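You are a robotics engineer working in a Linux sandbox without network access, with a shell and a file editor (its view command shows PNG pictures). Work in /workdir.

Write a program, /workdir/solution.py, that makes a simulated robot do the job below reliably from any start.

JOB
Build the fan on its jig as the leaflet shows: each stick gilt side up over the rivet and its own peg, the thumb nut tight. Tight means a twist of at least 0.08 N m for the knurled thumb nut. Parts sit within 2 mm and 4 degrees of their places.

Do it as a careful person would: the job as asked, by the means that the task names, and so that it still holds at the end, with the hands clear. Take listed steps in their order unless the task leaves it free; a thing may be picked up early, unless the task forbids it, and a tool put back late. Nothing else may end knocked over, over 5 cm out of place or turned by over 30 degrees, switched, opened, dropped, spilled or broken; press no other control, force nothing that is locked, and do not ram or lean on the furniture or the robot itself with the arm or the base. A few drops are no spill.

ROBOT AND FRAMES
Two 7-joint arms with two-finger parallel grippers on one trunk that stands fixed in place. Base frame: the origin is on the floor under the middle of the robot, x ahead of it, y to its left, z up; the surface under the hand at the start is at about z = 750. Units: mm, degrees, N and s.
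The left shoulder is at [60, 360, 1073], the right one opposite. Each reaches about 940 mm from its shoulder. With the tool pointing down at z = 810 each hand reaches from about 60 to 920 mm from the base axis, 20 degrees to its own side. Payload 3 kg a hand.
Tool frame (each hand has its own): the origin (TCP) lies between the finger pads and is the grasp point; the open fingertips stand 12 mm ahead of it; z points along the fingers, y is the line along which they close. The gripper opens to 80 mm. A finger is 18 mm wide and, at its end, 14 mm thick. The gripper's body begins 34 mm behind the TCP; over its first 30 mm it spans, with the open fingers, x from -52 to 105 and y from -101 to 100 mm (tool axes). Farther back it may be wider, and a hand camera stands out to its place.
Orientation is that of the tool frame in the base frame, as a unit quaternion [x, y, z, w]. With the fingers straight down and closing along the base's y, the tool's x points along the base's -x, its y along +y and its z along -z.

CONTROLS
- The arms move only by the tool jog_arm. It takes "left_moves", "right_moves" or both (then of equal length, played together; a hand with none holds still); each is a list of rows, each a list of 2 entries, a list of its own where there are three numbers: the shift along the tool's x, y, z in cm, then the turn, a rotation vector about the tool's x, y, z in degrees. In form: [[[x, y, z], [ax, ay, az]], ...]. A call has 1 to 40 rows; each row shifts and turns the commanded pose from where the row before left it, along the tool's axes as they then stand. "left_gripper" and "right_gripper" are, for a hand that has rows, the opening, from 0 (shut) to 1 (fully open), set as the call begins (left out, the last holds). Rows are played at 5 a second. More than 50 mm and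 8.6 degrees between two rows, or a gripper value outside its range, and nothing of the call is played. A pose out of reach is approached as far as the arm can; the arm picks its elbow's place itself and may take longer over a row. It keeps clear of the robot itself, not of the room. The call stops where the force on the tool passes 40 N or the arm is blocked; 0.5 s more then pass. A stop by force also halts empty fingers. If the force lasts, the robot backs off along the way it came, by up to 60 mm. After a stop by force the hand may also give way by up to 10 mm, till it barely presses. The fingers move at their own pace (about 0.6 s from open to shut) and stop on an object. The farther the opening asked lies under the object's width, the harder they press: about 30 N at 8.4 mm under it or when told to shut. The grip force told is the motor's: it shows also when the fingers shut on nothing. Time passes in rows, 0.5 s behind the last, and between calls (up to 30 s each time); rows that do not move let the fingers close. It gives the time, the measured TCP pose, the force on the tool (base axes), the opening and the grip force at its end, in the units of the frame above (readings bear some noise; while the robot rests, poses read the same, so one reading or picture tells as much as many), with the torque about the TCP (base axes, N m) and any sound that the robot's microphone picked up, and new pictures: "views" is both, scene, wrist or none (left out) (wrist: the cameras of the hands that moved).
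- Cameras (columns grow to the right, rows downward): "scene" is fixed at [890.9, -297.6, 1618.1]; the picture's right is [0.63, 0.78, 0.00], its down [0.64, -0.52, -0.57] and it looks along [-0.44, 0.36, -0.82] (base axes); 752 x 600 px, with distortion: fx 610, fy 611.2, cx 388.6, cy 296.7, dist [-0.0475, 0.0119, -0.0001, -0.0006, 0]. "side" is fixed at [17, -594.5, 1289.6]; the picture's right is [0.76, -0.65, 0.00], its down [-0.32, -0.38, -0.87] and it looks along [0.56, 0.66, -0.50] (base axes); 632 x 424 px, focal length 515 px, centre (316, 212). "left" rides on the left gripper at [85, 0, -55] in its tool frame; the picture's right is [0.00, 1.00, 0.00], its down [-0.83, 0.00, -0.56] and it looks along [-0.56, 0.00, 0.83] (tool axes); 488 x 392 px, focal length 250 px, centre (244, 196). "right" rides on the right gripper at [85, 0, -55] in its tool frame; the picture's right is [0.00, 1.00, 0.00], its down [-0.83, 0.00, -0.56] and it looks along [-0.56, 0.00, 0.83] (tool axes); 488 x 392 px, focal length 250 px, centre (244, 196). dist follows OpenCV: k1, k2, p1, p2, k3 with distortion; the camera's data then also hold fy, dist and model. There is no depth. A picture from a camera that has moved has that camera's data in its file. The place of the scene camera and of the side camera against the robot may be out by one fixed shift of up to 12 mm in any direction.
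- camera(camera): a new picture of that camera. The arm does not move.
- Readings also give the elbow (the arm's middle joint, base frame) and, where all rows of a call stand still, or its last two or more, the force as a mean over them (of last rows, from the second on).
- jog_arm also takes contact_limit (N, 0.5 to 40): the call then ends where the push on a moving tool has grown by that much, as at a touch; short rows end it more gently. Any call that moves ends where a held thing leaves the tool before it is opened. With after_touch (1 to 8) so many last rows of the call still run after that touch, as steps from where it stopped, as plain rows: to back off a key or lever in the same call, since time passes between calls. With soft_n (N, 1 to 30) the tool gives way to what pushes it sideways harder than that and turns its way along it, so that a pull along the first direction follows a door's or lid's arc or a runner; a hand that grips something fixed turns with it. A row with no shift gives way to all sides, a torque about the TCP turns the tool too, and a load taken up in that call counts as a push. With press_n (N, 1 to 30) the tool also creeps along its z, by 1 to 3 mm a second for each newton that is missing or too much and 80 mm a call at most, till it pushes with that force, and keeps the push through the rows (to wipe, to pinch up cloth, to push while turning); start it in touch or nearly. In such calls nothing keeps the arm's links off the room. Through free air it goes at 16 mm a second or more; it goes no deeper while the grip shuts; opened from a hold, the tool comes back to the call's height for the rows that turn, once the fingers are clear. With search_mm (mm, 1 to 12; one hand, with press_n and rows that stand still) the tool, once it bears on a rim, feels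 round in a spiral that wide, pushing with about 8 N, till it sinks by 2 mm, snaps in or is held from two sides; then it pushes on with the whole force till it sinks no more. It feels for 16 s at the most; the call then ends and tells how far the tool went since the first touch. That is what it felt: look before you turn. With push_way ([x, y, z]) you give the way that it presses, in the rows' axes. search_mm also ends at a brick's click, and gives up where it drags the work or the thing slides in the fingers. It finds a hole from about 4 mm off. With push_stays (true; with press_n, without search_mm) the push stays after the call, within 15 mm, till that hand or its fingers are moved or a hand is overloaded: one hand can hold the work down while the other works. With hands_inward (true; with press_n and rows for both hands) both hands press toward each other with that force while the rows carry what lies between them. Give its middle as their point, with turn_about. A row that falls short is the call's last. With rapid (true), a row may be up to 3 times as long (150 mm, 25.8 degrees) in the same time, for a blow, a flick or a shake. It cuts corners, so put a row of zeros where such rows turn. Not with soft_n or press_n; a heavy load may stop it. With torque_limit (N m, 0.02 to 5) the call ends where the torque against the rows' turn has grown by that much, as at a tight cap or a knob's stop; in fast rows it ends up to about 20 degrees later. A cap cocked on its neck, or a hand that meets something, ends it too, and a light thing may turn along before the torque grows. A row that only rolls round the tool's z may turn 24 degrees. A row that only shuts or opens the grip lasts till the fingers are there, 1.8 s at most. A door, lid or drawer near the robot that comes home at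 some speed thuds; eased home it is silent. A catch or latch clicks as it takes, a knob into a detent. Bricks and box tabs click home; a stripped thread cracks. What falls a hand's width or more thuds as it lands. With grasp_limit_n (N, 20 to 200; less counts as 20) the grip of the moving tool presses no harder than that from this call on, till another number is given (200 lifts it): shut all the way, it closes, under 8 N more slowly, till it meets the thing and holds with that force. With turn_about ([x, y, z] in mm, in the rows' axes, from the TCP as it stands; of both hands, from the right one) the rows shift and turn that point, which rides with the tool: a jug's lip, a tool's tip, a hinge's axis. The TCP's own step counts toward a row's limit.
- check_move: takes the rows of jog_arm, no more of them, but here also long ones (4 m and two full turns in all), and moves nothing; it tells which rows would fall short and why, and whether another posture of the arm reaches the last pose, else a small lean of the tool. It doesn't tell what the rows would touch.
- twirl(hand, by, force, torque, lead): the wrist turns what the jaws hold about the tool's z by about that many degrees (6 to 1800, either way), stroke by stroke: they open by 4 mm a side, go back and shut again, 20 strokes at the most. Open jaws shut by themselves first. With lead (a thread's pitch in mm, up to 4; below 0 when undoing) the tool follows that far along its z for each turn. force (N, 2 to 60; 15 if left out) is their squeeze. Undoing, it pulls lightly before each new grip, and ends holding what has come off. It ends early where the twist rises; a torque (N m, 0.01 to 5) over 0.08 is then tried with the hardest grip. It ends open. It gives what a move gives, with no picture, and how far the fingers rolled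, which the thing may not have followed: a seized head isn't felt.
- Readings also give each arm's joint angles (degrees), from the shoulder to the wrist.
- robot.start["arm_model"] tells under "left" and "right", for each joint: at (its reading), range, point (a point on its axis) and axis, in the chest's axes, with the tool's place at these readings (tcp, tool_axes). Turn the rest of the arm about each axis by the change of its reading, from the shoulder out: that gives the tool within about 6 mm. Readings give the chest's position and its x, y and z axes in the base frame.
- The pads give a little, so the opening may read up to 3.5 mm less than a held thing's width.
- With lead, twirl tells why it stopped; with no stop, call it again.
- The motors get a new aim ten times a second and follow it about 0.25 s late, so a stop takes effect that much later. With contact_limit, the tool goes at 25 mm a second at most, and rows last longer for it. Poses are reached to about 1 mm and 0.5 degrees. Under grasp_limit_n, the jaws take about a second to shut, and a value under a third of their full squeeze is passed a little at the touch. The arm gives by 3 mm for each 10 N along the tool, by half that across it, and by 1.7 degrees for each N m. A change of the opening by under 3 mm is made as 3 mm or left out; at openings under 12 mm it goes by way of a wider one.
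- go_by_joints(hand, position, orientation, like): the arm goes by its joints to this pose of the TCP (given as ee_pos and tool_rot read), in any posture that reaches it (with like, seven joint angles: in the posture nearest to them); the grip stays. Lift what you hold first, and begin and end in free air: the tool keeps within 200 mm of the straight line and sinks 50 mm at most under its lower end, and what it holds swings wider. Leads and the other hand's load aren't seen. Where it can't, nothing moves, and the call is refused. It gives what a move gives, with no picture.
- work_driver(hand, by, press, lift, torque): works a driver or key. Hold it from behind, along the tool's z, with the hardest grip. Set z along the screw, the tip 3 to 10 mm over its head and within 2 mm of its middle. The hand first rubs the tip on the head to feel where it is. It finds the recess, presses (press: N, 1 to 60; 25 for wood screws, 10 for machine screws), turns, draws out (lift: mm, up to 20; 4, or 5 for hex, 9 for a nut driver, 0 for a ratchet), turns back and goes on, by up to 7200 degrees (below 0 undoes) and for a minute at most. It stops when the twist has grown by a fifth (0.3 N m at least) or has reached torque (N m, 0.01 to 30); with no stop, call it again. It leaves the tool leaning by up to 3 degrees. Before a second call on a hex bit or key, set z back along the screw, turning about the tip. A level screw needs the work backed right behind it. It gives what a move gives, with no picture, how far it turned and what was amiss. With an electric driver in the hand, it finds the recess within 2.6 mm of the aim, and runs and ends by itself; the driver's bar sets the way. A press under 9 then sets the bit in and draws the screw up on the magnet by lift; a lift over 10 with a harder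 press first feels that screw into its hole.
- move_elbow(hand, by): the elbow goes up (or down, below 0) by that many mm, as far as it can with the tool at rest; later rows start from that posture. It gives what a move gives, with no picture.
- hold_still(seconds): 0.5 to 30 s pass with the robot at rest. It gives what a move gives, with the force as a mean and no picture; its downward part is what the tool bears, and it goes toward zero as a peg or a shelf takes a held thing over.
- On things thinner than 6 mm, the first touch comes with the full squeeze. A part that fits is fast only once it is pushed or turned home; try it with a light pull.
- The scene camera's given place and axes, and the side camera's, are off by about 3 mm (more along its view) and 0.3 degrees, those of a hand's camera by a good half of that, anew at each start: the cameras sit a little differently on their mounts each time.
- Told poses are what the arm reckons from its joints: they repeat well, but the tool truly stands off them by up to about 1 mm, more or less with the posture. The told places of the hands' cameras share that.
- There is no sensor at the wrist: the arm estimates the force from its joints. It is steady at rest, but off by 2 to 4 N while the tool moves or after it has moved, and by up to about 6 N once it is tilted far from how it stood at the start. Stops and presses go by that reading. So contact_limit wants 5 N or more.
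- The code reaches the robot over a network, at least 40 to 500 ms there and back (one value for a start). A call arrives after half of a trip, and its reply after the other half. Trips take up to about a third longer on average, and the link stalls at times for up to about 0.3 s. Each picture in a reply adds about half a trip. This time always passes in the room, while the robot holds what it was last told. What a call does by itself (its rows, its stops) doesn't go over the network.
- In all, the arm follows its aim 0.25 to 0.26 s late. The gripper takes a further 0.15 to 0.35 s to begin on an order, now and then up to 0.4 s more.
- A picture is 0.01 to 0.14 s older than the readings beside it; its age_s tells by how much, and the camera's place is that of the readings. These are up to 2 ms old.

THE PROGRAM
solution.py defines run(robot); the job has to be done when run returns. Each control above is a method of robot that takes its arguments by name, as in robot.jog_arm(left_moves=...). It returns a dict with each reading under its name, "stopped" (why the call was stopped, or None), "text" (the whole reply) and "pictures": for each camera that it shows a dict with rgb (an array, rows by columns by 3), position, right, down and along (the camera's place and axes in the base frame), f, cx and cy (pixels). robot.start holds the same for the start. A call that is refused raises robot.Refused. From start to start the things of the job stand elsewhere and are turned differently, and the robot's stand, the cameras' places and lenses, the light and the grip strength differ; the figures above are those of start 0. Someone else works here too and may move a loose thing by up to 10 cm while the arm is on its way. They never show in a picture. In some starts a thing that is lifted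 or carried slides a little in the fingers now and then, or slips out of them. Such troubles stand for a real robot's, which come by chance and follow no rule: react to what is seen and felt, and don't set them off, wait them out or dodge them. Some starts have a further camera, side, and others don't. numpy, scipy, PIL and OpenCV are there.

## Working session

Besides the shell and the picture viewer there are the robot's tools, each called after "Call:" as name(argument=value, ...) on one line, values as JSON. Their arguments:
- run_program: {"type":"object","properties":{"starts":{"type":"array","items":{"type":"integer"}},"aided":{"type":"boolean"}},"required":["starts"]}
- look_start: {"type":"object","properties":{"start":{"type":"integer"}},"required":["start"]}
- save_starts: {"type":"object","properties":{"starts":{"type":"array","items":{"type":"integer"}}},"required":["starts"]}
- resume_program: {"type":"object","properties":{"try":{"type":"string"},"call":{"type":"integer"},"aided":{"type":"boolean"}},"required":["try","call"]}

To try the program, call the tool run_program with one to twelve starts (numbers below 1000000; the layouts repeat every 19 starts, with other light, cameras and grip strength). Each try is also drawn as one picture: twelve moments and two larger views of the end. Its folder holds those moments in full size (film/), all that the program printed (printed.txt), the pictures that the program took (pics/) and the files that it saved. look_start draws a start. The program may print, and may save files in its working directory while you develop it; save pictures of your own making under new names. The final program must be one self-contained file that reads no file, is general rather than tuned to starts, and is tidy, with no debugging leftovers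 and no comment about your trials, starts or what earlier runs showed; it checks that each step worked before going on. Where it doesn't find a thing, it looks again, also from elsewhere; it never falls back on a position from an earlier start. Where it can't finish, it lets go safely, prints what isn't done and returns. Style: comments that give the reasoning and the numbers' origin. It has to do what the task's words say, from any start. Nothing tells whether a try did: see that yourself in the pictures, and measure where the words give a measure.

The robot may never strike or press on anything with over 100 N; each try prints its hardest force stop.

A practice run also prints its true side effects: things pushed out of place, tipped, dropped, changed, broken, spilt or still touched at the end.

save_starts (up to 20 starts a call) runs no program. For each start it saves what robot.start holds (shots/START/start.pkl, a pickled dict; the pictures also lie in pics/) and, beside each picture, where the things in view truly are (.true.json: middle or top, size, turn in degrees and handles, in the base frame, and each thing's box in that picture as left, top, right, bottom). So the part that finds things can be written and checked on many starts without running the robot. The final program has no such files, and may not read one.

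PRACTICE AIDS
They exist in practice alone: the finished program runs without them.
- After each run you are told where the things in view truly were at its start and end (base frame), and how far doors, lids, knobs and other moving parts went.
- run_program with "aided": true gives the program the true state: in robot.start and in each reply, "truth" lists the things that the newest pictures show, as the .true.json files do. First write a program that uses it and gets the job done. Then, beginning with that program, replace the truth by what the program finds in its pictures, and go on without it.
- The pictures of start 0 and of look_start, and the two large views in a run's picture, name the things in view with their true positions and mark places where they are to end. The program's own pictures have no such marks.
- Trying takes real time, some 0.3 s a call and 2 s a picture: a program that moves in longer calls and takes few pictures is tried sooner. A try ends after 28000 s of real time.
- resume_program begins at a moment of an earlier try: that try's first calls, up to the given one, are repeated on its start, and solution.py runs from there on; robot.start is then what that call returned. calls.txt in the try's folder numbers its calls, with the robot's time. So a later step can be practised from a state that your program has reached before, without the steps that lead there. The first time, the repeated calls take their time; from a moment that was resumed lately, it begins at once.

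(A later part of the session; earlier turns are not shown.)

```bash
cd /workdir && sed -n 370,730p src/50_job.py; cat dev/wrap.py dev/xdrop.py dev/lg.sh dev/util.py dev/build.sh
```

```text
        log('  held',P(held),'->',P(view.tool.inverse()@pose),round(share,2))
        hand.load = part, view.tool.inverse() @ pose
        if share < 0.5 or pose.tilt > 5:
            raise Trouble(f"the {part.name} has slid in the fingers")
        return hand.load[1]

    def seat_rivet(self):
        """Sets the rivet's square head in the seat, whose floor is the jig's plate.

        A touch on the plate beside the seat tells the height at which the head is home, and with that
        how far under the camera it hangs, which one picture cannot.
        """
        hand, held = self.fetch_small(RIVET)

        def over_seat(quarter, ahead=0.0):
            seat = self.room.jig @ level((ahead, 0, SEAT_FLOOR), 90 * quarter)
            rot = facing(heading_and_swing(seat.rot @ held.rot.T)[0])
            return Pose(seat.pos - rot @ held.pos, rot)

        _, quarter = self.choose([over_seat(k) for k in range(4)], np.full(4, 10.0), [hand], RIVET_LENGTH)
        self.travel(hand, over_seat(quarter, 30), RIVET_LENGTH, above=7, then=[over_seat(quarter)])
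        hand.check_grip()
        if not hand.advance(14):
            raise Trouble("the rivet does not meet the plate")
        log('  touch',hand.pose.pos[2])
        home = hand.press()
        log('  home',home,held.pos,self.room.jig.pos[2]); tlog('rivet')
        for dither in SEARCH:
            self.travel(hand, over_seat(quarter), above=35)
            view = hand.look()
            self.check_jig(view)
            held.pos[2] = home - self.room.jig.pos[2] - SEAT_FLOOR
            held = self.check_small(hand, view, 0.1)
            goal = over_seat(quarter) @ Pose((*dither, 0))
            hand.move(goal.raised(7))
            hand.settle(goal.raised(7), held.pos)
            hand.advance(11)
            log('  seat',(goal.inverse()@hand.pose).pos,hand.stopped is not None)
            z=hand.press()
            log('  pressed',z-home)
            if z < home + 1.5:  # the seat's rim is 3 mm high
                break
        else:
            raise Trouble("the rivet does not go into its seat")
        hand.release(SMALL_OPENING)
        view = hand.look()
        self.check_jig(view)
        if not self.rivet_stands(view):
            raise Trouble("the rivet does not stand in its seat")
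        self.room.rivet_in = True

    # -- the sticks ------------------------------------------------------------------------------

    def stick_grasps(self, stick, pose):
        """Ways to take a stick that is seen at `pose`: tool pose, opening, depth of the grip and merit.

        The fingertips go a little under the stick, or as deep as what lies there lets them.
        """
        # Pictures tell the roll about the stick's length only to some degrees.
        yaw, pitch, roll = Rotation.from_matrix(pose.rot).as_euler("ZYX", degrees=True)
        rot = turn(z=yaw) @ turn(y=pitch * (abs(pitch) > 1.2)) @ turn(x=roll * (abs(roll) > 7)) @ DOWN
        solids, grasps = self.room.solids(stick), []
        for x, slack, aside in itertools.product((STICK_GRIP, 48, 38, 28, 18, 70, 90, 110, 130), (20, 8),
                                                 (0, 10, -10, 20, -20)):
            opening = 2 * np.interp(x, *STICK_SIDE.T) + max(slack, 2 * abs(aside) + slack / 2)
            tool = Pose(pose.apply((x, 0, 0)) + rot @ (0, aside, GRIP_DEPTH - FINGERTIP), rot)
            tips = tool.apply(finger_points(opening))
            lift = max(0.0, np.max(height_of(solids, tips, 1.5) - tips[:, 2]))
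            tool = tool.raised(lift)
            body = distance_to(solids + self.room.walls(), tool.apply(HAND_BODY)).min()
            merit = (25 - 2 * lift - abs(x - STICK_GRIP) / 20 - 2 * (x not in range(38, 49)) + slack / 20
                     - abs(aside) / 5 - 5 * tool.near(self.tried, 9, 10))
            grasps.append((tool, opening, GRIP_DEPTH - lift, merit if body > 0 and opening < 78 else 0))
        return grasps

    def lies_in_place(self, view):
        """Whether the next stick lies on the rivet and its peg.

        Hung up on either, one end is at least 3 mm too high, which is several pixels.
        """
        self.check_jig(view, self.room.jig @ stick_place(self.count))
        place = self.room.jig @ stick_place(self.count)
        seen, share = fit_outline(stick_outline, place, [view], (0.5, 0.5, 0.1, 0.1, 0.05, 0.4), (3, 2, 1.5))
        off = place.inverse() @ seen
        log('LAID',self.count,P(off),off.apply((135,0,0))-(135,0,0),round(share,2)); tlog(ORDER[self.count])
        return share > 0.7 and np.linalg.norm(off.pos) < 1.8

    def choose_stick(self, colour, unable):
        """A loose stick of this colour, a hand (if it can be, not one of the `unable`) and its grasp."""
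        place = self.room.jig @ stick_place(self.count)
        choice = sorted((pose for name, pose in self.room.sticks if name == colour),
                        key=lambda pose: pose.gap(place)[1])
        for barred, stick in itertools.product((unable, ()), choice):
            tools, _, _, merits = zip(*self.stick_grasps(stick, stick))
            hands = [hand for hand in self.hands if hand not in barred]
            with contextlib.suppress(OutOfReach):
                hand, index = self.choose(tools, np.array(merits), hands)
                return stick, hand, tools[index]
        raise Trouble(f"no {colour} stick is to be seen within reach")

    def fetch_stick(self, stick, hand, grasp):
        """Takes the next stick. Returns False if it turns out to lie in its place already."""
        room, colour = self.room, ORDER[self.count]
        place = room.jig @ stick_place(self.count)
        others = [entry for entry in room.sticks if entry[1] is not stick]
        self.travel(hand, grasp, above=LOOK_HEIGHT, opening=STICK_OPENING)
        view = hand.look()
        if max(stick.gap(place)) < 8 and self.lies_in_place(view):
            room.sticks = others
            return False
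        seen, share = fit_loose_stick(stick, [view])
        log('STICK',colour,hand.side,P(seen),round(share,2)); tlog(colour)
        if share < 0.65 or stick_colour(seen, [view])[0] != colour:
            raise Trouble(f"the {colour} stick is not where it was")
        grasps = sorted(self.stick_grasps(stick, seen), key=lambda grasp: -grasp[3])
        grasps = [grasp for grasp in grasps[:10] if grasp[3] > 1]
        grasp, opening, depth, _ = next((grasp for grasp in grasps if hand.reaches([grasp[0].raised(10), grasp[0]])),
                                        [None] * 4)
        if grasp is None:
            raise Trouble(f"there is no way to take the {colour} stick")
        log('  grasp',(seen.inverse()@grasp).pos,opening,depth)
        self.tried.append(grasp)
        hand.move(grasp.raised(10), opening=opening)
        shallow = depth < GRIP_DEPTH - 0.5
        if shallow:
            hand.settle(grasp.raised(10), rounds=1)
        if hand.lower(hand.pose.pos[2] - grasp.pos[2] + 3 * shallow, step=3):
            hand.press()  # a touch backs the hand off by a millimetre, half of the stick's thickness
        log('  down',hand.pose.pos[2]-grasp.pos[2])
        if hand.pose.pos[2] > grasp.pos[2] + depth + 0.5:
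            raise Trouble(f"the fingers met something beside the {colour} stick")
        hand.set_opening(0)
        room.sticks = others
        held = hand.pose.inverse() @ seen
        held.pos[1] -= held.apply((held.pos[0], 0, 0))[1]  # the pads have centred it
        hand.load = colour, held
        hand.move(hand.pose.raised(10), step=5)
        hand.check_grip()
        self.tried = []
        return True

    def put_stick(self, hand, side):
        """Lays the stick in a hand on a free stretch of the rails, if it can be on this side (+1: left)."""
        colour, held = hand.load
        places, room_left = self.room.rack_places()
        tools = [place @ held.inverse() for place in places]
        ways = np.array([tool.gap(hand.pose)[0] for tool in tools])
        wanted = [side * self.room.board.inverse().apply(place.pos)[1] > 0 for place in places]
        merits = np.minimum(room_left, 12) + 8 + 8 * np.array(wanted) - ways / 100
        _, index = self.choose(tools, merits * (self.room.room_for(HAND_BODY, tools) > 0), [hand])
        log('PUTBACK',colour,P(places[index]),room_left[index])
        self.travel(hand, tools[index], above=10)
        hand.lower(10)
        hand.release(hand.opening + 14)
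        self.room.sticks.append((colour, places[index]))

    def check_stick(self, hand, view):
        """Where a stick sits in the fingers. It turns between the pads easily, so that is tried too."""
        hand.check_grip()
        colour, held = hand.load
        pivot, fits = Pose((0, 0, held.pos[2])), []
        for pitch, slide in itertools.product((0, 4, -4, 9, -9, 15), (0, 5, -5)):
            guess = view.tool @ pivot @ Pose((slide, 0, 0), turn(y=pitch)) @ pivot.inverse() @ held
            fits.append(fit_outline(stick_outline, guess, [view], (2, 2, 2, 2, 2, 2)))
            if fits[-1][1] > 0.85:
                break
        pose, share = max(fits, key=lambda fit: fit[1])
        log('  held',(view.tool.inverse()@pose).pos,rotation_vector(DOWN@view.tool.rot.T@pose.rot),round(share,2),len(fits))
        if share < 0.65:
            raise Trouble(f"the {colour} stick has slid in the fingers")
        hand.load = colour, view.tool.inverse() @ pose
        return hand.load[1]

    def thread_stick(self, hand):
        """Brings the stick in a hand down over the rivet, past the ledge, and onto the stick before."""
        room, index, held = self.room, self.count, hand.load[1]
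        ledge = room.jig @ level((0, 0, SEAT_FLOOR + LEDGE), stick_place(index).yaw)

        def at(height, pitch=0.0):
            return over_ledge(ledge, held, height, pitch)

        for attempt in range(4):
            self.travel(hand, at(RIVET_LENGTH - LEDGE + 8).shifted(14 * ledge.rot[:, 0]),
                        then=[at(3.5), at(0, 11)])
            view = hand.look()
            held = self.check_stick(hand, view)
            if angle_between(held.rot[:, 2], -UP) > 12 or not 35 < held.pos[0] < 53:
                raise Trouble("the stick sits badly in the fingers")
            self.check_jig(view, view.tool @ held)
            foot = self.check_rivet(view).pos
            ledge = level(foot + LEDGE * UP, bearing(room.jig.apply(peg_shoulder(index)) - foot))
            hand.move(at(10))
            hand.settle(at(10), held.pos, rounds=2)
            hand.move(at(3.5), step=2)
            tilts = TILTS[attempt % 2:] + TILTS[:1]
            tilt = next((tilt for tilt in tilts if hand.reaches(past_ledge(ledge, held, *tilt))), None)
            if tilt is None:
                hand.move(at(12), step=3)
                raise OutOfReach(f"the {hand.side} hand cannot tilt the stick there")
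            hand.move(*past_ledge(ledge, held, *tilt))
            view = hand.look()
            before=held
            held = self.check_stick(hand, view)
            height = (ledge.inverse() @ view.tool @ held).pos[2] - STICK_THICKNESS
            log('TRIAL',index,attempt,view.n,tilt,(ledge.inverse() @ view.tool @ held).pos-(0,0,2),'slip',rotation_vector(before.rot.T@held.rot))
            if height > -1.5 and height < 2:
                # Too near the ledge to tell: a stick that is caught does not follow the hand further.
                hand.move(hand.pose.raised(-1.5))
                view = hand.look()
                held = self.check_stick(hand, view)
                height = (ledge.inverse() @ view.tool @ held).pos[2] - STICK_THICKNESS
                log('TRIAL+',height)
            if height < -1.2:
                break
            hand.move(at(max(height, 0) + 1), at(12), step=3)
        else:
            raise Trouble("the stick does not go over the rivet")

        # The fingertips must stay over the stick before; for the last ones that takes a slight slope.
        seat = stick_place(index).pos[2] - STICK_THICKNESS - SEAT_FLOOR - LEDGE
        above = seat + 0.3 + max(0.0, -held.inverse().apply(finger_points(14))[:, 2].min() - STICK_THICKNESS)
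        slope = math.degrees(max(0.0, above + 2.2) / 35)
        hand.settle(at(height, 4), held.pos, rounds=1)
        hand.jog(hand.rows([at(height, slope), at(min(above, -2.2), slope)], 3) + [STILL], contact_limit=6)

    def lay_stick(self):
        """Lays the next stick. A hand that lacks the reach leaves it on the other hand's rails."""
        unable = []
        while len(unable) < 3:
            stick, hand, grasp = self.choose_stick(ORDER[self.count], unable)
            if not self.fetch_stick(stick, hand, grasp):
                break
            try:
                self.thread_stick(hand)
            except OutOfReach:
                log('HANDOVER')
                self.put_stick(hand, -hand.sign)
                unable.append(hand)
                continue
            hand.release(26)
            if not self.lies_in_place(hand.look()):
                raise Trouble("the stick does not lie in its place")
            break
        else:
            raise Trouble("neither hand reaches the stick's place")
        self.room.laid.append(stick_place(self.count))
        self.count += 1

    # -- the nut ---------------------------------------------------------------------------------

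    def over_rivet(self, height, hands=None):
        """A hand, and its pose for holding the nut this high over the thread's end."""
        point = self.room.jig.apply((0, 0, SEAT_FLOOR + LEDGE + height + NUT.grip_height))
        tools = [Pose(point, facing(heading)) for heading in range(0, 360, 20)]
        hand, index = self.choose(tools, np.full(len(tools), 10.0), hands, NUT.grip_height)
        return hand, tools[index]

    def start_nut(self):
        """Sets the nut on the rivet's tip. Returns the hand, which still holds it."""
        hand, _ = self.fetch_small(NUT)
        _, tool = self.over_rivet(RIVET_LENGTH - LEDGE + 8, [hand])
        self.travel(hand, tool @ Pose((-50, 0, 0)), NUT.grip_height, then=[tool])  # the nut must not hide the rivet
        view = hand.look()
        held = self.check_small(hand, view)
        self.check_jig(view)
        goal = Pose(self.check_rivet(view).apply((0, 0, RIVET_LENGTH + 3)) - tool.rot @ held.pos, tool.rot)
        hand.move(goal)
        hand.settle(goal, held.pos)
        hand.check_grip()
        hand.advance(8, 6)
        log('NUT on',(goal.inverse()@hand.pose).pos,hand.stopped is not None)
        return hand

    def screw_nut(self):
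        """Runs the nut down in rounds of two turns, looking after each, until the twist has risen."""
        hand = None if self.room.nut_on else self.start_nut()
        height = 2.0
        for _ in range(8):
            if not (hand and hand.load):
                hand, tool = self.over_rivet(max(height - 1, 0), hand and [hand])
                self.travel(hand, tool, above=12, opening=SMALL_OPENING + 4)
                hand.settle(tool.raised(12), rounds=1)
                hand.lower(12)
            hand.note(self.robot.twirl(hand=hand.side, by=720, lead=THREAD_PITCH, torque=TIGHTENING))
            log('  twirl',hand.reply.get('fingers rolled'),hand.stopped)
            twist = twist_reached(hand.stopped)
            hand.release(SMALL_OPENING + 4)
            view = hand.look()
            self.check_jig(view)
            height = self.nut_height(view)
            if height is None:
                raise Trouble("the nut is not on the rivet")
            if twist > 1.5 * TIGHT and height < 1.5:  # the thread is 5 mm long
                self.nut_tight = True
                return
        raise Trouble("the nut does not run down")

    # -- the whole -------------------------------------------------------------------------------

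    def put_down(self, hand):
        """Sets down what a hand holds: in a good place if it can, or else just where it is."""
        try:
            if hand.load[0] in ORDER:
                self.put_stick(hand, hand.sign)
            else:
                self.put_small(hand, 0)
        except (Trouble, self.robot.Refused):
            if hand.opening > 2.0:
                hand.lower(hand.pose.pos[2] - self.room.ground(hand.pose.pos) - FINGERTIP)
                hand.release(hand.opening + 14)

    def clear_hands(self):
        """Empties the hands and takes them out of the way, the lower one first."""
        for hand in sorted(self.hands, key=lambda hand: hand.pose.pos[2]):
            hand.jog([STILL])
            if hand.load and hand.opening > 2.0:
                self.put_down(hand)
            elif hand.opening < 10:
                hand.set_opening(12)  # a stick that has turned on edge reads like empty fingers
            hand.load = None
            self.park(hand)

    def steps(self):
        """Does the steps that are left, and yields after each."""
        if not self.room.rivet_in:
            self.seat_rivet()
            yield
        while self.count < len(ORDER):
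            self.lay_stick()
            yield
        self.screw_nut()

    def undone(self):
        left = [] if self.room and self.room.rivet_in else ["the rivet"]
        left += [f"the {colour} stick" for colour in ORDER[self.count:]]
        return left + ([] if self.nut_tight else ["the thumb nut"])

    def build(self):
        failures = 0
        while not self.nut_tight and failures < len(SHIFTS):
            try:
                self.survey(SHIFTS[failures])
                for _ in self.steps():
                    failures = 0
            except (Trouble, self.robot.Refused) as trouble:
                print(f"Looking again: {trouble}")
                log('TROUBLE',trouble)
                failures += 1
            if self.room:
                self.clear_hands()
        print("Not done: " + ", ".join(self.undone()) if self.undone() else "The fan is built.")


def run(robot):
    Builder(robot).build()


# ---- development wrapper ----
import pickle as _pickle
np.set_printoptions(suppress=True,linewidth=200,precision=2)
def log(*a):
    with open('log.txt','a') as f: print(*a,file=f)
def P(p): return "None" if p is None else f"({p.pos[0]:.2f},{p.pos[1]:.2f},{p.pos[2]:.2f}) yaw {p.yaw:.2f} tilt {p.tilt:.2f}"
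_n=[0]; TRUTH={}
_note=Hand.note
def _note2(self,reply):
    _note(self,reply)
    h,s=heading_and_swing(self.pose.rot)
    log(f"    {self.side[0]} t={reply.get('time_s')} {self.pose.pos} h {h:.1f} sw {s[:2]} w {self.opening} gf {reply.get(self.side+'_gripper_force')} f {self.force} q {np.round(self.joints).astype(int)}", self.stopped or '', *[l for l in reply.get('text','').split('\n') if 'sound' in l.lower() or 'heard' in l.lower()])
    if reply.get('truth'): TRUTH['now']=reply['truth']
Hand.note=_note2
_look=Hand.look
def _look2(self,*a,**k):
    v=_look(self,*a,**k); _n[0]+=1; v.n=_n[0]
    pic=dict(self.reply['pictures'][self.side]); rgb=pic.pop('rgb')
    cv2.imwrite(f'v{_n[0]:03d}.png',np.asarray(rgb)[...,::-1])
    _pickle.dump(dict(pic=pic,p=self.pose.pos,m=self.mount,w=self.opening,side=self.side,truth=self.reply.get('truth')),open(f'v{_n[0]:03d}.pkl','wb'))
    log(f'  look v{_n[0]:03d}')
    return v
Hand.look=_look2
def things(t):
    if isinstance(t,dict):
        if 'things' in t: return t['things']
        return [x for v in t.values() for x in things(v)]
    return t
def true(name,t=None):
    return [x for x in things(t or TRUTH['now']) if name in x['name']]
def tlog(*names):
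    for n in names:
        for x in true(n): log('  TRUE',x['name'],x['centre'],x['yaw'],x['tilt'],x['foot_top_z'])

import random as _random
_travel=Builder.travel; _dropped=set(); _rng=_random.Random()
DROP_P=1.0
def _travel2(self,hand,goal,hang=FINGERTIP,above=0.0,then=(),**o):
    if hand.load:
        key=(hand.load[0] if isinstance(hand.load[0],str) else hand.load[0].name,self.count)
        if key not in _dropped:
            _dropped.add(key)
            route=self.route(hand,goal.raised(above),hang); turns=hand.winding([*route,goal,*then])
            if turns is not None and _rng.random()<DROP_P:
                rows=hand.rows(route,turns=turns)
                k=_rng.randint(2,len(rows)-1)
                log('DROP',key,k,len(rows))
                hand.jog(rows[:k]); hand.jog(rows[k:k+4],opening=hand.opening+8); hand.jog([STILL]*4,opening=0)
                log('DROPPED',hand.pose.pos); tlog(key[0])
                raise Trouble('dev drop')
    return _travel(self,hand,goal,hang,above,then,**o)
Builder.travel=_travel2
#!/bin/bash
# usage: lg.sh RUN [grep pattern]
for d in /workdir/runs/$(printf %03d $1)_*; do echo "== $d"; tail -4 $d/printed.txt; grep -v "^    [lr] t=\|^  look v" $d/log.txt | grep -E "${2:-.}" | sed 's/np.float64//g' | cut -c1-${3:-230}; done
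import pickle,glob,sys,os
import numpy as np
np.set_printoptions(suppress=True,linewidth=170,precision=2)
src=''.join(open(f).read() for f in sorted(glob.glob('/workdir/src/*.py')))
exec(compile(src,'src','exec'),globals())
def old(f,mount=CAMERA_PLACE):
    d=pickle.load(open(f,'rb'));return View(d['pic'],d['p'],mount,d['w'])
exec(open('/workdir/dev/draw.py').read(),globals())
def V(d,n,mount=None):
    f=f'{d}/v{n:03d}'; x=pickle.load(open(f+'.pkl','rb')); pic=dict(x['pic']); pic['rgb']=cv2.imread(f+'.png')[...,::-1]
    v=View(pic,x['p'],x['m'] if mount is None else mount,x['w']); v.truth=x['truth']; v.side=x['side']; v.n=n; return v
def R(n): return sorted(glob.glob(f'/workdir/runs/{n:03d}_*'))
def survey(d,ns=(('r',(1,2)),('l',(3,4,5,6)))):
    out=[]
    for side,k in ns:
        m=camera_mount([V(d,n) for n in k])
        out+=[V(d,n,m if m is not None else CAMERA_PLACE) for n in k]
    return out
def truths(vs,name):
    o={}
    for v in vs:
        for t in v.truth or []:
            if name in t['name']: o[(t['name'],tuple(t['centre']))]=t
    return list(o.values())
#!/bin/bash
# usage: build.sh [extra files]  -> solution.py with the development wrapper
cd /workdir && cat src/*.py dev/wrap.py "$@" > solution.py && python3 -m py_compile solution.py
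```

```bash
cd /workdir && ls runs | tail -12 && dev/lg.sh 35 'TROUBLE|DROP|SURVEY|STICK|grasp|LAID|HANDOVER|PUTBACK|TRUE' 250 | sed -n 1,220p
```

```text
030_start41
030_start42
031_start39
031_start41
032_start46
032_start50
033_start44
033_start50
034_start45
034_start54
035_start45
035_start54
== /workdir/runs/035_start45
Looking again: there is no way to take the guard stick
Looking again: there is no way to take the guard stick
Looking again: there is no way to take the guard stick
Not done: the guard stick, the red stick, the orange stick, the yellow stick, the green stick, the teal stick, the blue stick, the purple stick, the guard stick, the thumb nut
  TRUE fan rivet [293.0, 375.0, 775.0] -58.0 0 [759.0, 791.0]
SURVEY (467.00,49.64,758.58) yaw 0.01 tilt 0.00 (412.21,49.61,760.67) yaw 0.07 tilt 0.11 [('red', 772, 1), ('green', 772, 3), ('blue', 773, 3), ('teal', 772, 3), ('yellow', 771, 0), ('guard', 773, 3), ('guard', 771, 2), ('purple', 772, 2), ('orange',
  TRUE knurled thumb nut [278.0, 57.0, 757.0] -111.0 0 [750.0, 765.0]
  TRUE fan rivet [293.0, 375.0, 775.0] -58.0 0 [759.0, 791.0]
  TRUE fan rivet [293.0, 375.0, 775.0] -58.0 0 [759.0, 791.0]
DROP ('rivet', 0) 8 19
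DROPPED [357.9 213.1 846.7]
  TRUE fan rivet [332.0, 269.0, 769.0] -138.0 80 [759.0, 778.0]
TROUBLE dev drop
  TRUE fan rivet [332.0, 269.0, 769.0] -138.0 80 [759.0, 778.0]
SURVEY (467.00,49.68,758.58) yaw 0.03 tilt 0.01 (412.24,49.70,760.33) yaw 0.05 tilt 0.06 [('yellow', 772, 1), ('red', 772, 1), ('teal', 773, 3), ('green', 772, 3), ('blue', 772, 3), ('guard', 772, 3), ('purple', 772, 2), ('guard', 772, 2), ('orange',
  TRUE knurled thumb nut [278.0, 57.0, 757.0] -111.0 0 [750.0, 764.0]
TROUBLE the rivet is not to be seen
  TRUE fan rivet [362.0, 206.0, 764.0] -153.0 100 [754.0, 774.0]
SURVEY (466.78,49.65,758.38) yaw 0.06 tilt 0.00 (412.04,49.67,759.96) yaw 0.12 tilt 0.11 [('red', 771, 2), ('blue', 772, 2), ('yellow', 772, 3), ('green', 772, 4), ('teal', 772, 2), ('guard', 772, 2), ('guard', 771, 3), ('purple', 771, 3), ('orange',
  TRUE knurled thumb nut [278.0, 57.0, 757.0] -111.0 0 [750.0, 764.0]
  TRUE fan rivet [362.0, 206.0, 764.0] -153.0 100 [754.0, 774.0]
  TRUE fan rivet [362.0, 206.0, 764.0] -153.0 100 [754.0, 774.0]
TROUBLE the left hand was stopped in row 9 (left hand): the held thing left the tool; the commanded pose is now the measured one
  TRUE fan rivet [364.0, 176.0, 764.0] -172.0 100 [754.0, 774.0]
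SURVEY (466.91,49.57,758.27) yaw 0.04 tilt 0.01 (412.12,49.26,760.19) yaw 0.06 tilt 0.10 [('yellow', 772, 2), ('blue', 773, 3), ('red', 772, 0), ('green', 771, 3), ('teal', 772, 3), ('guard', 772, 3), ('guard', 772, 2), ('purple', 772, 0), ('orange',
  TRUE fan rivet [364.0, 176.0, 764.0] -172.0 100 [754.0, 774.0]
  TRUE knurled thumb nut [278.0, 57.0, 757.0] -111.0 0 [750.0, 764.0]
  TRUE fan rivet [364.0, 176.0, 764.0] -172.0 100 [754.0, 774.0]
TROUBLE the right hand has lost what it held
  TRUE fan rivet [366.0, 171.0, 764.0] 178.0 100 [754.0, 774.0]
SURVEY (466.78,49.59,758.49) yaw 0.04 tilt 0.01 (411.89,49.34,759.64) yaw 0.02 tilt 0.15 [('red', 772, 2), ('yellow', 773, 0), ('green', 772, 3), ('blue', 772, 3), ('teal', 772, 2), ('guard', 772, 1), ('guard', 772, 4), ('orange', 771, 1), ('purple',
  TRUE fan rivet [366.0, 171.0, 764.0] 178.0 100 [754.0, 774.0]
  TRUE knurled thumb nut [278.0, 57.0, 757.0] -111.0 0 [750.0, 764.0]
  TRUE fan rivet [366.0, 171.0, 764.0] 178.0 100 [754.0, 774.0]
  TRUE fan rivet [318.0, -52.0, 775.0] -121.0 0 [759.0, 791.0]
  TRUE fan rivet [318.0, -52.0, 775.0] -121.0 0 [759.0, 791.0]
  TRUE fan rivet [443.0, 51.0, 789.0] -89.0 0 [773.0, 805.0]
  TRUE fan rivet [413.0, 50.0, 789.0] -89.0 0 [773.0, 805.0]
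  TRUE fan rivet [413.0, 50.0, 789.0] -89.0 0 [773.0, 805.0]
STICK guard left (374.89,265.00,772.26) yaw 90.98 tilt 0.53 0.99
  TRUE fan guard stick [374.0, 347.0, 770.0] 91.0 0 [769.0, 771.0]
  TRUE fan guard stick [473.0, -246.0, 770.0] -90.0 0 [769.0, 771.0]
  grasp [43.93 -0.02  8.3 ] 34.50542372881356 3.7
DROP ('guard', 0) 4 9
DROPPED [444.9  98.  826.2]
  TRUE fan guard stick [456.0, 158.0, 774.0] 59.0 0 [773.0, 775.0]
  TRUE fan guard stick [473.0, -246.0, 770.0] -90.0 0 [769.0, 771.0]
TROUBLE dev drop
  TRUE fan rivet [413.0, 50.0, 789.0] -89.0 0 [773.0, 805.0]
  TRUE fan rivet [413.0, 50.0, 789.0] -89.0 0 [773.0, 805.0]
SURVEY (466.78,49.64,758.30) yaw 0.06 tilt 0.01 (411.95,49.44,760.28) yaw 0.13 tilt 0.11 [('red', 772, 1), ('yellow', 771, 1), ('green', 772, 3), ('blue', 772, 3), ('teal', 772, 2), ('guard', 776, 1), ('guard', 772, 3), ('purple', 772, 2), ('orange',
  TRUE knurled thumb nut [278.0, 57.0, 757.0] -111.0 0 [750.0, 764.0]
STICK guard left (413.80,87.55,775.87) yaw 59.15 tilt 0.51 0.99
  TRUE fan guard stick [456.0, 158.0, 774.0] 59.0 0 [773.0, 775.0]
  TRUE fan guard stick [473.0, -246.0, 770.0] -90.0 0 [769.0, 771.0]
TROUBLE there is no way to take the guard stick
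  TRUE fan rivet [413.0, 50.0, 789.0] -89.0 0 [773.0, 805.0]
  TRUE fan rivet [413.0, 50.0, 789.0] -89.0 0 [773.0, 805.0]
SURVEY (466.87,49.58,758.37) yaw 0.04 tilt 0.01 (412.07,49.80,759.90) yaw 0.10 tilt 0.07 [('red', 772, 2), ('blue', 772, 2), ('green', 772, 4), ('yellow', 773, 3), ('teal', 772, 2), ('guard', 776, 0), ('guard', 772, 1), ('purple', 772, 3), ('orange',
  TRUE knurled thumb nut [278.0, 57.0, 757.0] -111.0 0 [750.0, 764.0]
STICK guard left (413.74,87.50,775.72) yaw 59.13 tilt 0.46 1.0
  TRUE fan guard stick [456.0, 158.0, 774.0] 59.0 0 [773.0, 775.0]
  TRUE fan guard stick [473.0, -246.0, 770.0] -90.0 0 [769.0, 771.0]
TROUBLE there is no way to take the guard stick
  TRUE fan rivet [413.0, 50.0, 789.0] -89.0 0 [773.0, 805.0]
  TRUE fan rivet [413.0, 50.0, 789.0] -89.0 0 [773.0, 805.0]
SURVEY (466.93,49.71,758.45) yaw 0.06 tilt 0.01 (412.07,49.36,760.42) yaw 0.07 tilt 0.11 [('yellow', 772, 1), ('blue', 772, 1), ('red', 772, 0), ('green', 772, 3), ('teal', 772, 3), ('guard', 771, 3), ('guard', 776, 1), ('purple', 772, 1), ('orange',
  TRUE knurled thumb nut [278.0, 57.0, 757.0] -111.0 0 [750.0, 764.0]
STICK guard left (413.99,87.61,776.05) yaw 59.14 tilt 0.51 1.0
  TRUE fan guard stick [456.0, 158.0, 774.0] 59.0 0 [773.0, 775.0]
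  TRUE fan guard stick [473.0, -246.0, 770.0] -90.0 0 [769.0, 771.0]
TROUBLE there is no way to take the guard stick
  TRUE fan rivet [413.0, 50.0, 789.0] -89.0 0 [773.0, 805.0]
  TRUE fan rivet [413.0, 50.0, 789.0] -89.0 0 [773.0, 805.0]
SURVEY (466.93,49.60,758.36) yaw 0.06 tilt 0.01 (412.04,49.47,759.57) yaw 0.09 tilt 0.11 [('red', 772, 2), ('blue', 772, 2), ('green', 772, 4), ('yellow', 772, 2), ('guard', 772, 1), ('guard', 776, 3), ('teal', 772, 2), ('orange', 772, 0), ('purple',
  TRUE knurled thumb nut [278.0, 57.0, 757.0] -111.0 0 [750.0, 764.0]
STICK guard left (413.98,87.63,775.57) yaw 59.16 tilt 0.41 1.0
  TRUE fan guard stick [456.0, 158.0, 774.0] 59.0 0 [773.0, 775.0]
  TRUE fan guard stick [473.0, -246.0, 770.0] -90.0 0 [769.0, 771.0]
TROUBLE there is no way to take the guard stick
  TRUE fan rivet [413.0, 50.0, 789.0] -89.0 0 [773.0, 805.0]
  TRUE fan rivet [413.0, 50.0, 789.0] -89.0 0 [773.0, 805.0]
SURVEY (466.74,49.53,758.47) yaw 0.04 tilt 0.00 (412.07,49.57,760.17) yaw 0.08 tilt 0.04 [('yellow', 771, 0), ('red', 772, 1), ('blue', 771, 1), ('green', 772, 2), ('teal', 772, 3), ('guard', 772, 4), ('guard', 776, 1), ('purple', 771, 0), ('orange',
  TRUE knurled thumb nut [278.0, 57.0, 757.0] -111.0 0 [750.0, 764.0]
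STICK guard left (413.91,87.41,775.93) yaw 59.14 tilt 0.46 0.99
  TRUE fan guard stick [456.0, 158.0, 774.0] 59.0 0 [773.0, 775.0]
  TRUE fan guard stick [473.0, -246.0, 770.0] -90.0 0 [769.0, 771.0]
TROUBLE there is no way to take the guard stick
  TRUE fan rivet [413.0, 50.0, 789.0] -89.0 0 [773.0, 805.0]
  TRUE fan rivet [413.0, 50.0, 789.0] -89.0 0 [773.0, 805.0]
SURVEY (466.83,49.54,758.29) yaw 0.07 tilt 0.02 (411.94,49.27,760.03) yaw 0.06 tilt 0.16 [('red', 771, 2), ('green', 772, 3), ('yellow', 772, 0), ('blue', 772, 2), ('guard', 776, 1), ('teal', 772, 3), ('guard', 771, 2), ('purple', 771, 2), ('orange',
  TRUE knurled thumb nut [278.0, 57.0, 757.0] -111.0 0 [750.0, 764.0]
STICK guard left (413.79,87.73,775.71) yaw 59.16 tilt 0.48 0.99
  TRUE fan guard stick [456.0, 158.0, 774.0] 59.0 0 [773.0, 775.0]
  TRUE fan guard stick [473.0, -246.0, 770.0] -90.0 0 [769.0, 771.0]
TROUBLE there is no way to take the guard stick
  TRUE fan rivet [413.0, 50.0, 789.0] -89.0 0 [773.0, 805.0]
  TRUE fan rivet [413.0, 50.0, 789.0] -89.0 0 [773.0, 805.0]
SURVEY (466.89,49.66,758.41) yaw 0.07 tilt 0.00 (412.01,49.64,759.64) yaw 0.11 tilt 0.10 [('green', 772, 4), ('blue', 772, 2), ('red', 772, 3), ('yellow', 772, 2), ('teal', 772, 1), ('guard', 772, 1), ('guard', 776, 2), ('purple', 771, 3), ('orange',
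  TRUE knurled thumb nut [278.0, 57.0, 757.0] -111.0 0 [750.0, 764.0]
STICK guard left (413.86,87.65,775.68) yaw 59.16 tilt 0.38 1.0
  TRUE fan guard stick [456.0, 158.0, 774.0] 59.0 0 [773.0, 775.0]
  TRUE fan guard stick [473.0, -246.0, 770.0] -90.0 0 [769.0, 771.0]
TROUBLE there is no way to take the guard stick
== /workdir/runs/035_start54
Looking again: no purple stick is to be seen within reach
Looking again: no purple stick is to be seen within reach
Looking again: no purple stick is to be seen within reach
Not done: the purple stick, the guard stick, the thumb nut
  TRUE fan rivet [350.0, 168.0, 775.0] 152.0 0 [759.0, 791.0]
SURVEY (467.28,49.67,758.78) yaw -0.02 tilt 0.01 (459.55,-92.92,758.64) yaw 89.74 tilt 0.16 [('yellow', 771, 0), ('red', 771, 1), ('blue', 772, 3), ('teal', 772, 3), ('green', 771, 3), ('guard', 771, 3), ('guard', 771, 2), ('purple', 772, 3), ('orang
  TRUE fan rivet [350.0, 168.0, 775.0] 152.0 0 [759.0, 791.0]
  TRUE knurled thumb nut [307.0, 163.0, 766.0] -23.0 0 [759.0, 773.0]
  TRUE fan rivet [350.0, 168.0, 775.0] 152.0 0 [759.0, 791.0]
DROP ('rivet', 0) 2 11
DROPPED [408.2  53.2 847. ]
  TRUE fan rivet [359.0, 166.0, 775.0] 151.0 0 [759.0, 791.0]
TROUBLE dev drop
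  TRUE fan rivet [359.0, 166.0, 775.0] 151.0 0 [759.0, 791.0]
SURVEY (467.33,49.73,758.67) yaw -0.05 tilt 0.00 (459.48,-92.75,758.43) yaw 89.71 tilt 0.08 [('teal', 772, 3), ('red', 771, 1), ('blue', 771, 3), ('yellow', 771, 0), ('green', 771, 3), ('guard', 771, 3), ('guard', 772, 2), ('purple', 772, 2), ('orang
  TRUE fan rivet [359.0, 166.0, 775.0] 151.0 0 [759.0, 791.0]
  TRUE knurled thumb nut [307.0, 163.0, 766.0] -23.0 0 [759.0, 773.0]
  TRUE fan rivet [359.0, 166.0, 775.0] 151.0 0 [759.0, 791.0]
  TRUE fan rivet [460.0, -62.0, 789.0] 178.0 0 [773.0, 805.0]
  TRUE fan rivet [461.0, -92.0, 789.0] 179.0 0 [773.0, 805.0]
  TRUE fan rivet [461.0, -92.0, 789.0] 179.0 0 [773.0, 805.0]
STICK guard left (373.08,264.69,772.07) yaw 89.97 tilt 0.31 0.98
  TRUE fan guard stick [373.0, 347.0, 770.0] 90.0 0 [769.0, 771.0]
  TRUE fan guard stick [473.0, -246.0, 770.0] -90.0 0 [769.0, 771.0]
  grasp [43.96  0.02  8.3 ] 34.50542372881356 3.7
DROP ('guard', 0) 19 43
DROPPED [394.6 110.  827.8]
  TRUE fan guard stick [413.0, 110.0, 776.0] -46.0 28 [751.0, 801.0]
  TRUE fan guard stick [473.0, -246.0, 770.0] -90.0 0 [769.0, 771.0]
TROUBLE dev drop
  TRUE fan rivet [461.0, -92.0, 789.0] 179.0 0 [773.0, 805.0]
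  TRUE fan rivet [461.0, -92.0, 789.0] 179.0 0 [773.0, 805.0]
SURVEY (467.44,49.70,758.67) yaw -0.06 tilt 0.00 (459.40,-92.76,758.34) yaw 89.70 tilt 0.09 [('yellow', 771, 0), ('red', 771, 1), ('blue', 771, 3), ('green', 771, 3), ('teal', 772, 4), ('guard', 771, 3), ('purple', 772, 2), ('guard', 765, 29), ('oran
  TRUE knurled thumb nut [307.0, 163.0, 766.0] -23.0 0 [759.0, 773.0]
STICK guard left (473.06,-164.22,772.26) yaw -90.00 tilt 0.33 1.0
  TRUE fan guard stick [413.0, 110.0, 776.0] -46.0 28 [751.0, 801.0]
  TRUE fan guard stick [473.0, -246.0, 770.0] -90.0 0 [769.0, 771.0]
  grasp [43.95  0.01  8.3 ] 34.50542372881356 3.7
LAID 0 (-0.45,-0.13,0.12) yaw 0.09 tilt 0.03 [-0.45  0.08  0.18] 0.94
  TRUE fan guard stick [413.0, 110.0, 776.0] -46.0 28 [751.0, 801.0]
  TRUE fan guard stick [394.0, -46.0, 779.0] 146.0 0 [778.0, 780.0]
STICK red left (538.49,-164.42,771.84) yaw -90.06 tilt 0.32 1.0
  TRUE red fan stick [538.0, -246.0, 770.0] -90.0 0 [769.0, 771.0]
  grasp [43.96  0.03  8.3 ] 34.50542372881356 3.7
DROP ('red', 1) 3 22
DROPPED [ 497.6 -164.1  826.8]
  TRUE red fan stick [501.0, -222.0, 770.0] -109.0 0 [769.0, 771.0]
TROUBLE dev drop
SURVEY (467.30,49.49,758.67) yaw -0.06 tilt 0.00 (459.67,-92.79,758.38) yaw 89.77 tilt 0.08 [('yellow', 770, 0), ('green', 771, 3), ('blue', 771, 3), ('teal', 772, 3), ('red', 771, 2), ('purple', 772, 2), ('orange', 772, 1), ('guard', 765, 29)] [arra
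  TRUE knurled thumb nut [307.0, 163.0, 766.0] -23.0 0 [759.0, 773.0]
STICK red left (527.91,-144.75,771.46) yaw -109.11 tilt 0.19 0.99
  TRUE red fan stick [501.0, -222.0, 770.0] -109.0 0 [769.0, 771.0]
TROUBLE the red stick is not where it was
SURVEY (467.38,49.51,758.70) yaw -0.02 tilt 0.00 (459.86,-92.94,758.55) yaw 89.78 tilt 0.07 [('green', 771, 3), ('teal', 772, 2), ('blue', 771, 3), ('red', 770, 1), ('yellow', 772, 4), ('purple', 772, 3), ('orange', 772, 1), ('guard', 765, 30)] [arra
  TRUE knurled thumb nut [307.0, 163.0, 766.0] -23.0 0 [759.0, 773.0]
STICK red left (528.17,-144.95,771.91) yaw -109.14 tilt 0.25 1.0
  TRUE red fan stick [501.0, -222.0, 770.0] -109.0 0 [769.0, 771.0]
  grasp [43.96 -0.01  9.  ] 34.50542372881356 3.002189132891499
TROUBLE the red stick has slid in the fingers
PUTBACK red (377.46,264.54,770.69) yaw 89.98 tilt 0.00 15.125005975251838
SURVEY (467.31,49.60,758.69) yaw -0.03 tilt 0.02 (459.52,-92.52,758.61) yaw 89.61 tilt 0.09 [('green', 771, 2), ('yellow', 770, 1), ('red', 771, 2), ('teal', 772, 3), ('blue', 771, 6), ('purple', 772, 0), ('orange', 772, 1), ('guard', 765, 29)] [arra
  TRUE knurled thumb nut [307.0, 163.0, 766.0] -23.0 0 [759.0, 773.0]
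STICK red left (528.94,-145.67,771.38) yaw -109.53 tilt 0.19 1.0
  TRUE red fan stick [502.0, -223.0, 770.0] -109.0 0 [769.0, 771.0]
TROUBLE the red stick is not where it was
SURVEY (467.41,49.55,758.91) yaw -0.03 tilt 0.01 (459.86,-92.53,758.41) yaw 89.71 tilt 0.08 [('yellow', 770, 4), ('green', 771, 3), ('red', 771, 1), ('blue', 771, 3), ('teal', 771, 2), ('purple', 771, 3), ('orange', 771, 1), ('guard', 766, 29)] [arra
  TRUE knurled thumb nut [307.0, 163.0, 766.0] -23.0 0 [759.0, 773.0]
STICK red left (529.17,-145.48,771.92) yaw -109.52 tilt 0.24 0.99
  TRUE red fan stick [502.0, -223.0, 770.0] -109.0 0 [769.0, 771.0]
  grasp [43.96 -0.    9.13] 34.50542372881356 2.8717559473873964
TROUBLE the red stick has slid in the fingers
PUTBACK red (377.51,264.59,770.94) yaw 89.97 tilt 0.01 14.75349494032119
SURVEY (467.27,49.57,758.96) yaw -0.01 tilt 0.01 (459.59,-93.01,758.43) yaw 89.71 tilt 0.08 [('yellow', 771, 1), ('blue', 771, 0), ('green', 771, 2), ('red', 771, 3), ('teal', 772, 3), ('purple', 772, 1), ('orange', 772, 2), ('guard', 765, 28)] [arra
  TRUE knurled thumb nut [307.0, 163.0, 766.0] -23.0 0 [759.0, 773.0]
STICK red left (530.30,-145.82,771.81) yaw -109.63 tilt 0.25 1.0
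  TRUE red fan stick [503.0, -223.0, 770.0] -110.0 0 [769.0, 771.0]
  grasp [43.97  0.03  9.35] 34.50542372881356 2.653622046706869
LAID 1 (-0.48,0.19,0.07) yaw -0.25 tilt 0.03 [-0.48 -0.39  0.13] 0.93
  TRUE red fan stick [407.0, -32.0, 781.0] 131.0 0 [780.0, 782.0]
STICK orange left (502.97,264.97,771.99) yaw 89.96 tilt 0.39 1.0
  TRUE orange fan stick [503.0, 347.0, 770.0] 90.0 0 [769.0, 771.0]
  grasp [43.94  0.01  8.3 ] 34.50542372881356 3.7
DROP ('orange', 2) 6 46
DROPPED [489.6 242.3 827. ]
  TRUE orange fan stick [508.0, 304.0, 771.0] 60.0 1 [768.0, 774.0]
TROUBLE dev drop
SURVEY (467.31,49.40,758.81) yaw -0.05 tilt 0.01 (459.67,-93.07,758.58) yaw 89.73 tilt 0.11 [('yellow', 771, 1), ('green', 772, 3), ('blue', 772, 3), ('teal', 772, 3), ('guard', 765, 29), ('orange', 771, 2), ('purple', 772, 1)] [array([701.95, 235.91
  TRUE knurled thumb nut [307.0, 163.0, 766.0] -23.0 0 [759.0, 773.0]
STICK orange left (467.61,233.32,771.08) yaw 59.97 tilt 1.04 1.0
  TRUE orange fan stick [508.0, 304.0, 771.0] 60.0 1 [768.0, 774.0]
  grasp [44.11 -0.13  9.21] 34.50542372881356 2.7845397046929294
HANDOVER
TROUBLE no hand can get there
SURVEY (467.30,49.77,758.82) yaw -0.01 tilt 0.01 (459.67,-92.80,758.37) yaw 89.73 tilt 0.08 [('blue', 771, 3), ('green', 771, 3), ('yellow', 771, 4), ('teal', 772, 1), ('guard', 765, 29), ('purple', 772, 3), ('orange', 784, 0)] [array([304.85, 163.35
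  TRUE knurled thumb nut [307.0, 163.0, 766.0] -23.0 0 [759.0, 773.0]
LAID 2 (-0.29,0.26,-0.04) yaw -0.06 tilt 0.04 [-0.29  0.12 -0.12] 0.97
  TRUE orange fan stick [423.0, -20.0, 783.0] 118.0 0 [782.0, 784.0]
STICK yellow left (343.29,-164.85,771.52) yaw -90.05 tilt 0.34 1.0
  TRUE yellow fan stick [343.0, -246.0, 770.0] -90.0 0 [769.0, 771.0]
  grasp [43.97  0.04  8.3 ] 34.50542372881356 3.7
DROP ('yellow', 3) 8 25
DROPPED [ 399.1 -126.4  827.4]
  TRUE yellow fan stick [357.0, -169.0, 771.0] -149.0 3 [766.0, 776.0]
TROUBLE dev drop
SURVEY (467.32,49.58,758.71) yaw -0.05 tilt 0.01 (459.62,-92.76,758.46) yaw 89.76 tilt 0.04 [('teal', 772, 4), ('blue', 771, 3), ('green', 771, 3), ('purple', 772, 2), ('yellow', 774, 4), ('guard', 766, 28)] [array([702.48, 236.64, 765.5 ]), array([3
  TRUE knurled thumb nut [307.0, 163.0, 766.0] -23.0 0 [759.0, 773.0]
STICK yellow right (425.98,-126.92,774.96) yaw -148.60 tilt 3.80 1.0
  TRUE yellow fan stick [357.0, -169.0, 771.0] -149.0 3 [766.0, 776.0]
  grasp [43.95 -0.56  9.71] 34.50542372881356 2.2764347456711223
LAID 3 (0.70,0.40,0.08) yaw 0.08 tilt 0.03 [0.7  0.58 0.16] 0.55
  TRUE yellow fan stick [441.0, -13.0, 789.0] 104.0 13 [780.0, 797.0]
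TROUBLE the stick does not lie in its place
SURVEY (467.31,49.33,758.82) yaw -0.05 tilt 0.01 (459.97,-93.06,758.30) yaw 89.84 tilt 0.08 [('green', 771, 3), ('teal', 772, 1), ('blue', 771, 3), ('purple', 772, 3), ('yellow', 772, 6), ('guard', 765, 27)] [array([402.3 ,  85.96, 765.5 ]), array([4
  TRUE knurled thumb nut [307.0, 163.0, 766.0] -23.0 0 [759.0, 773.0]
```

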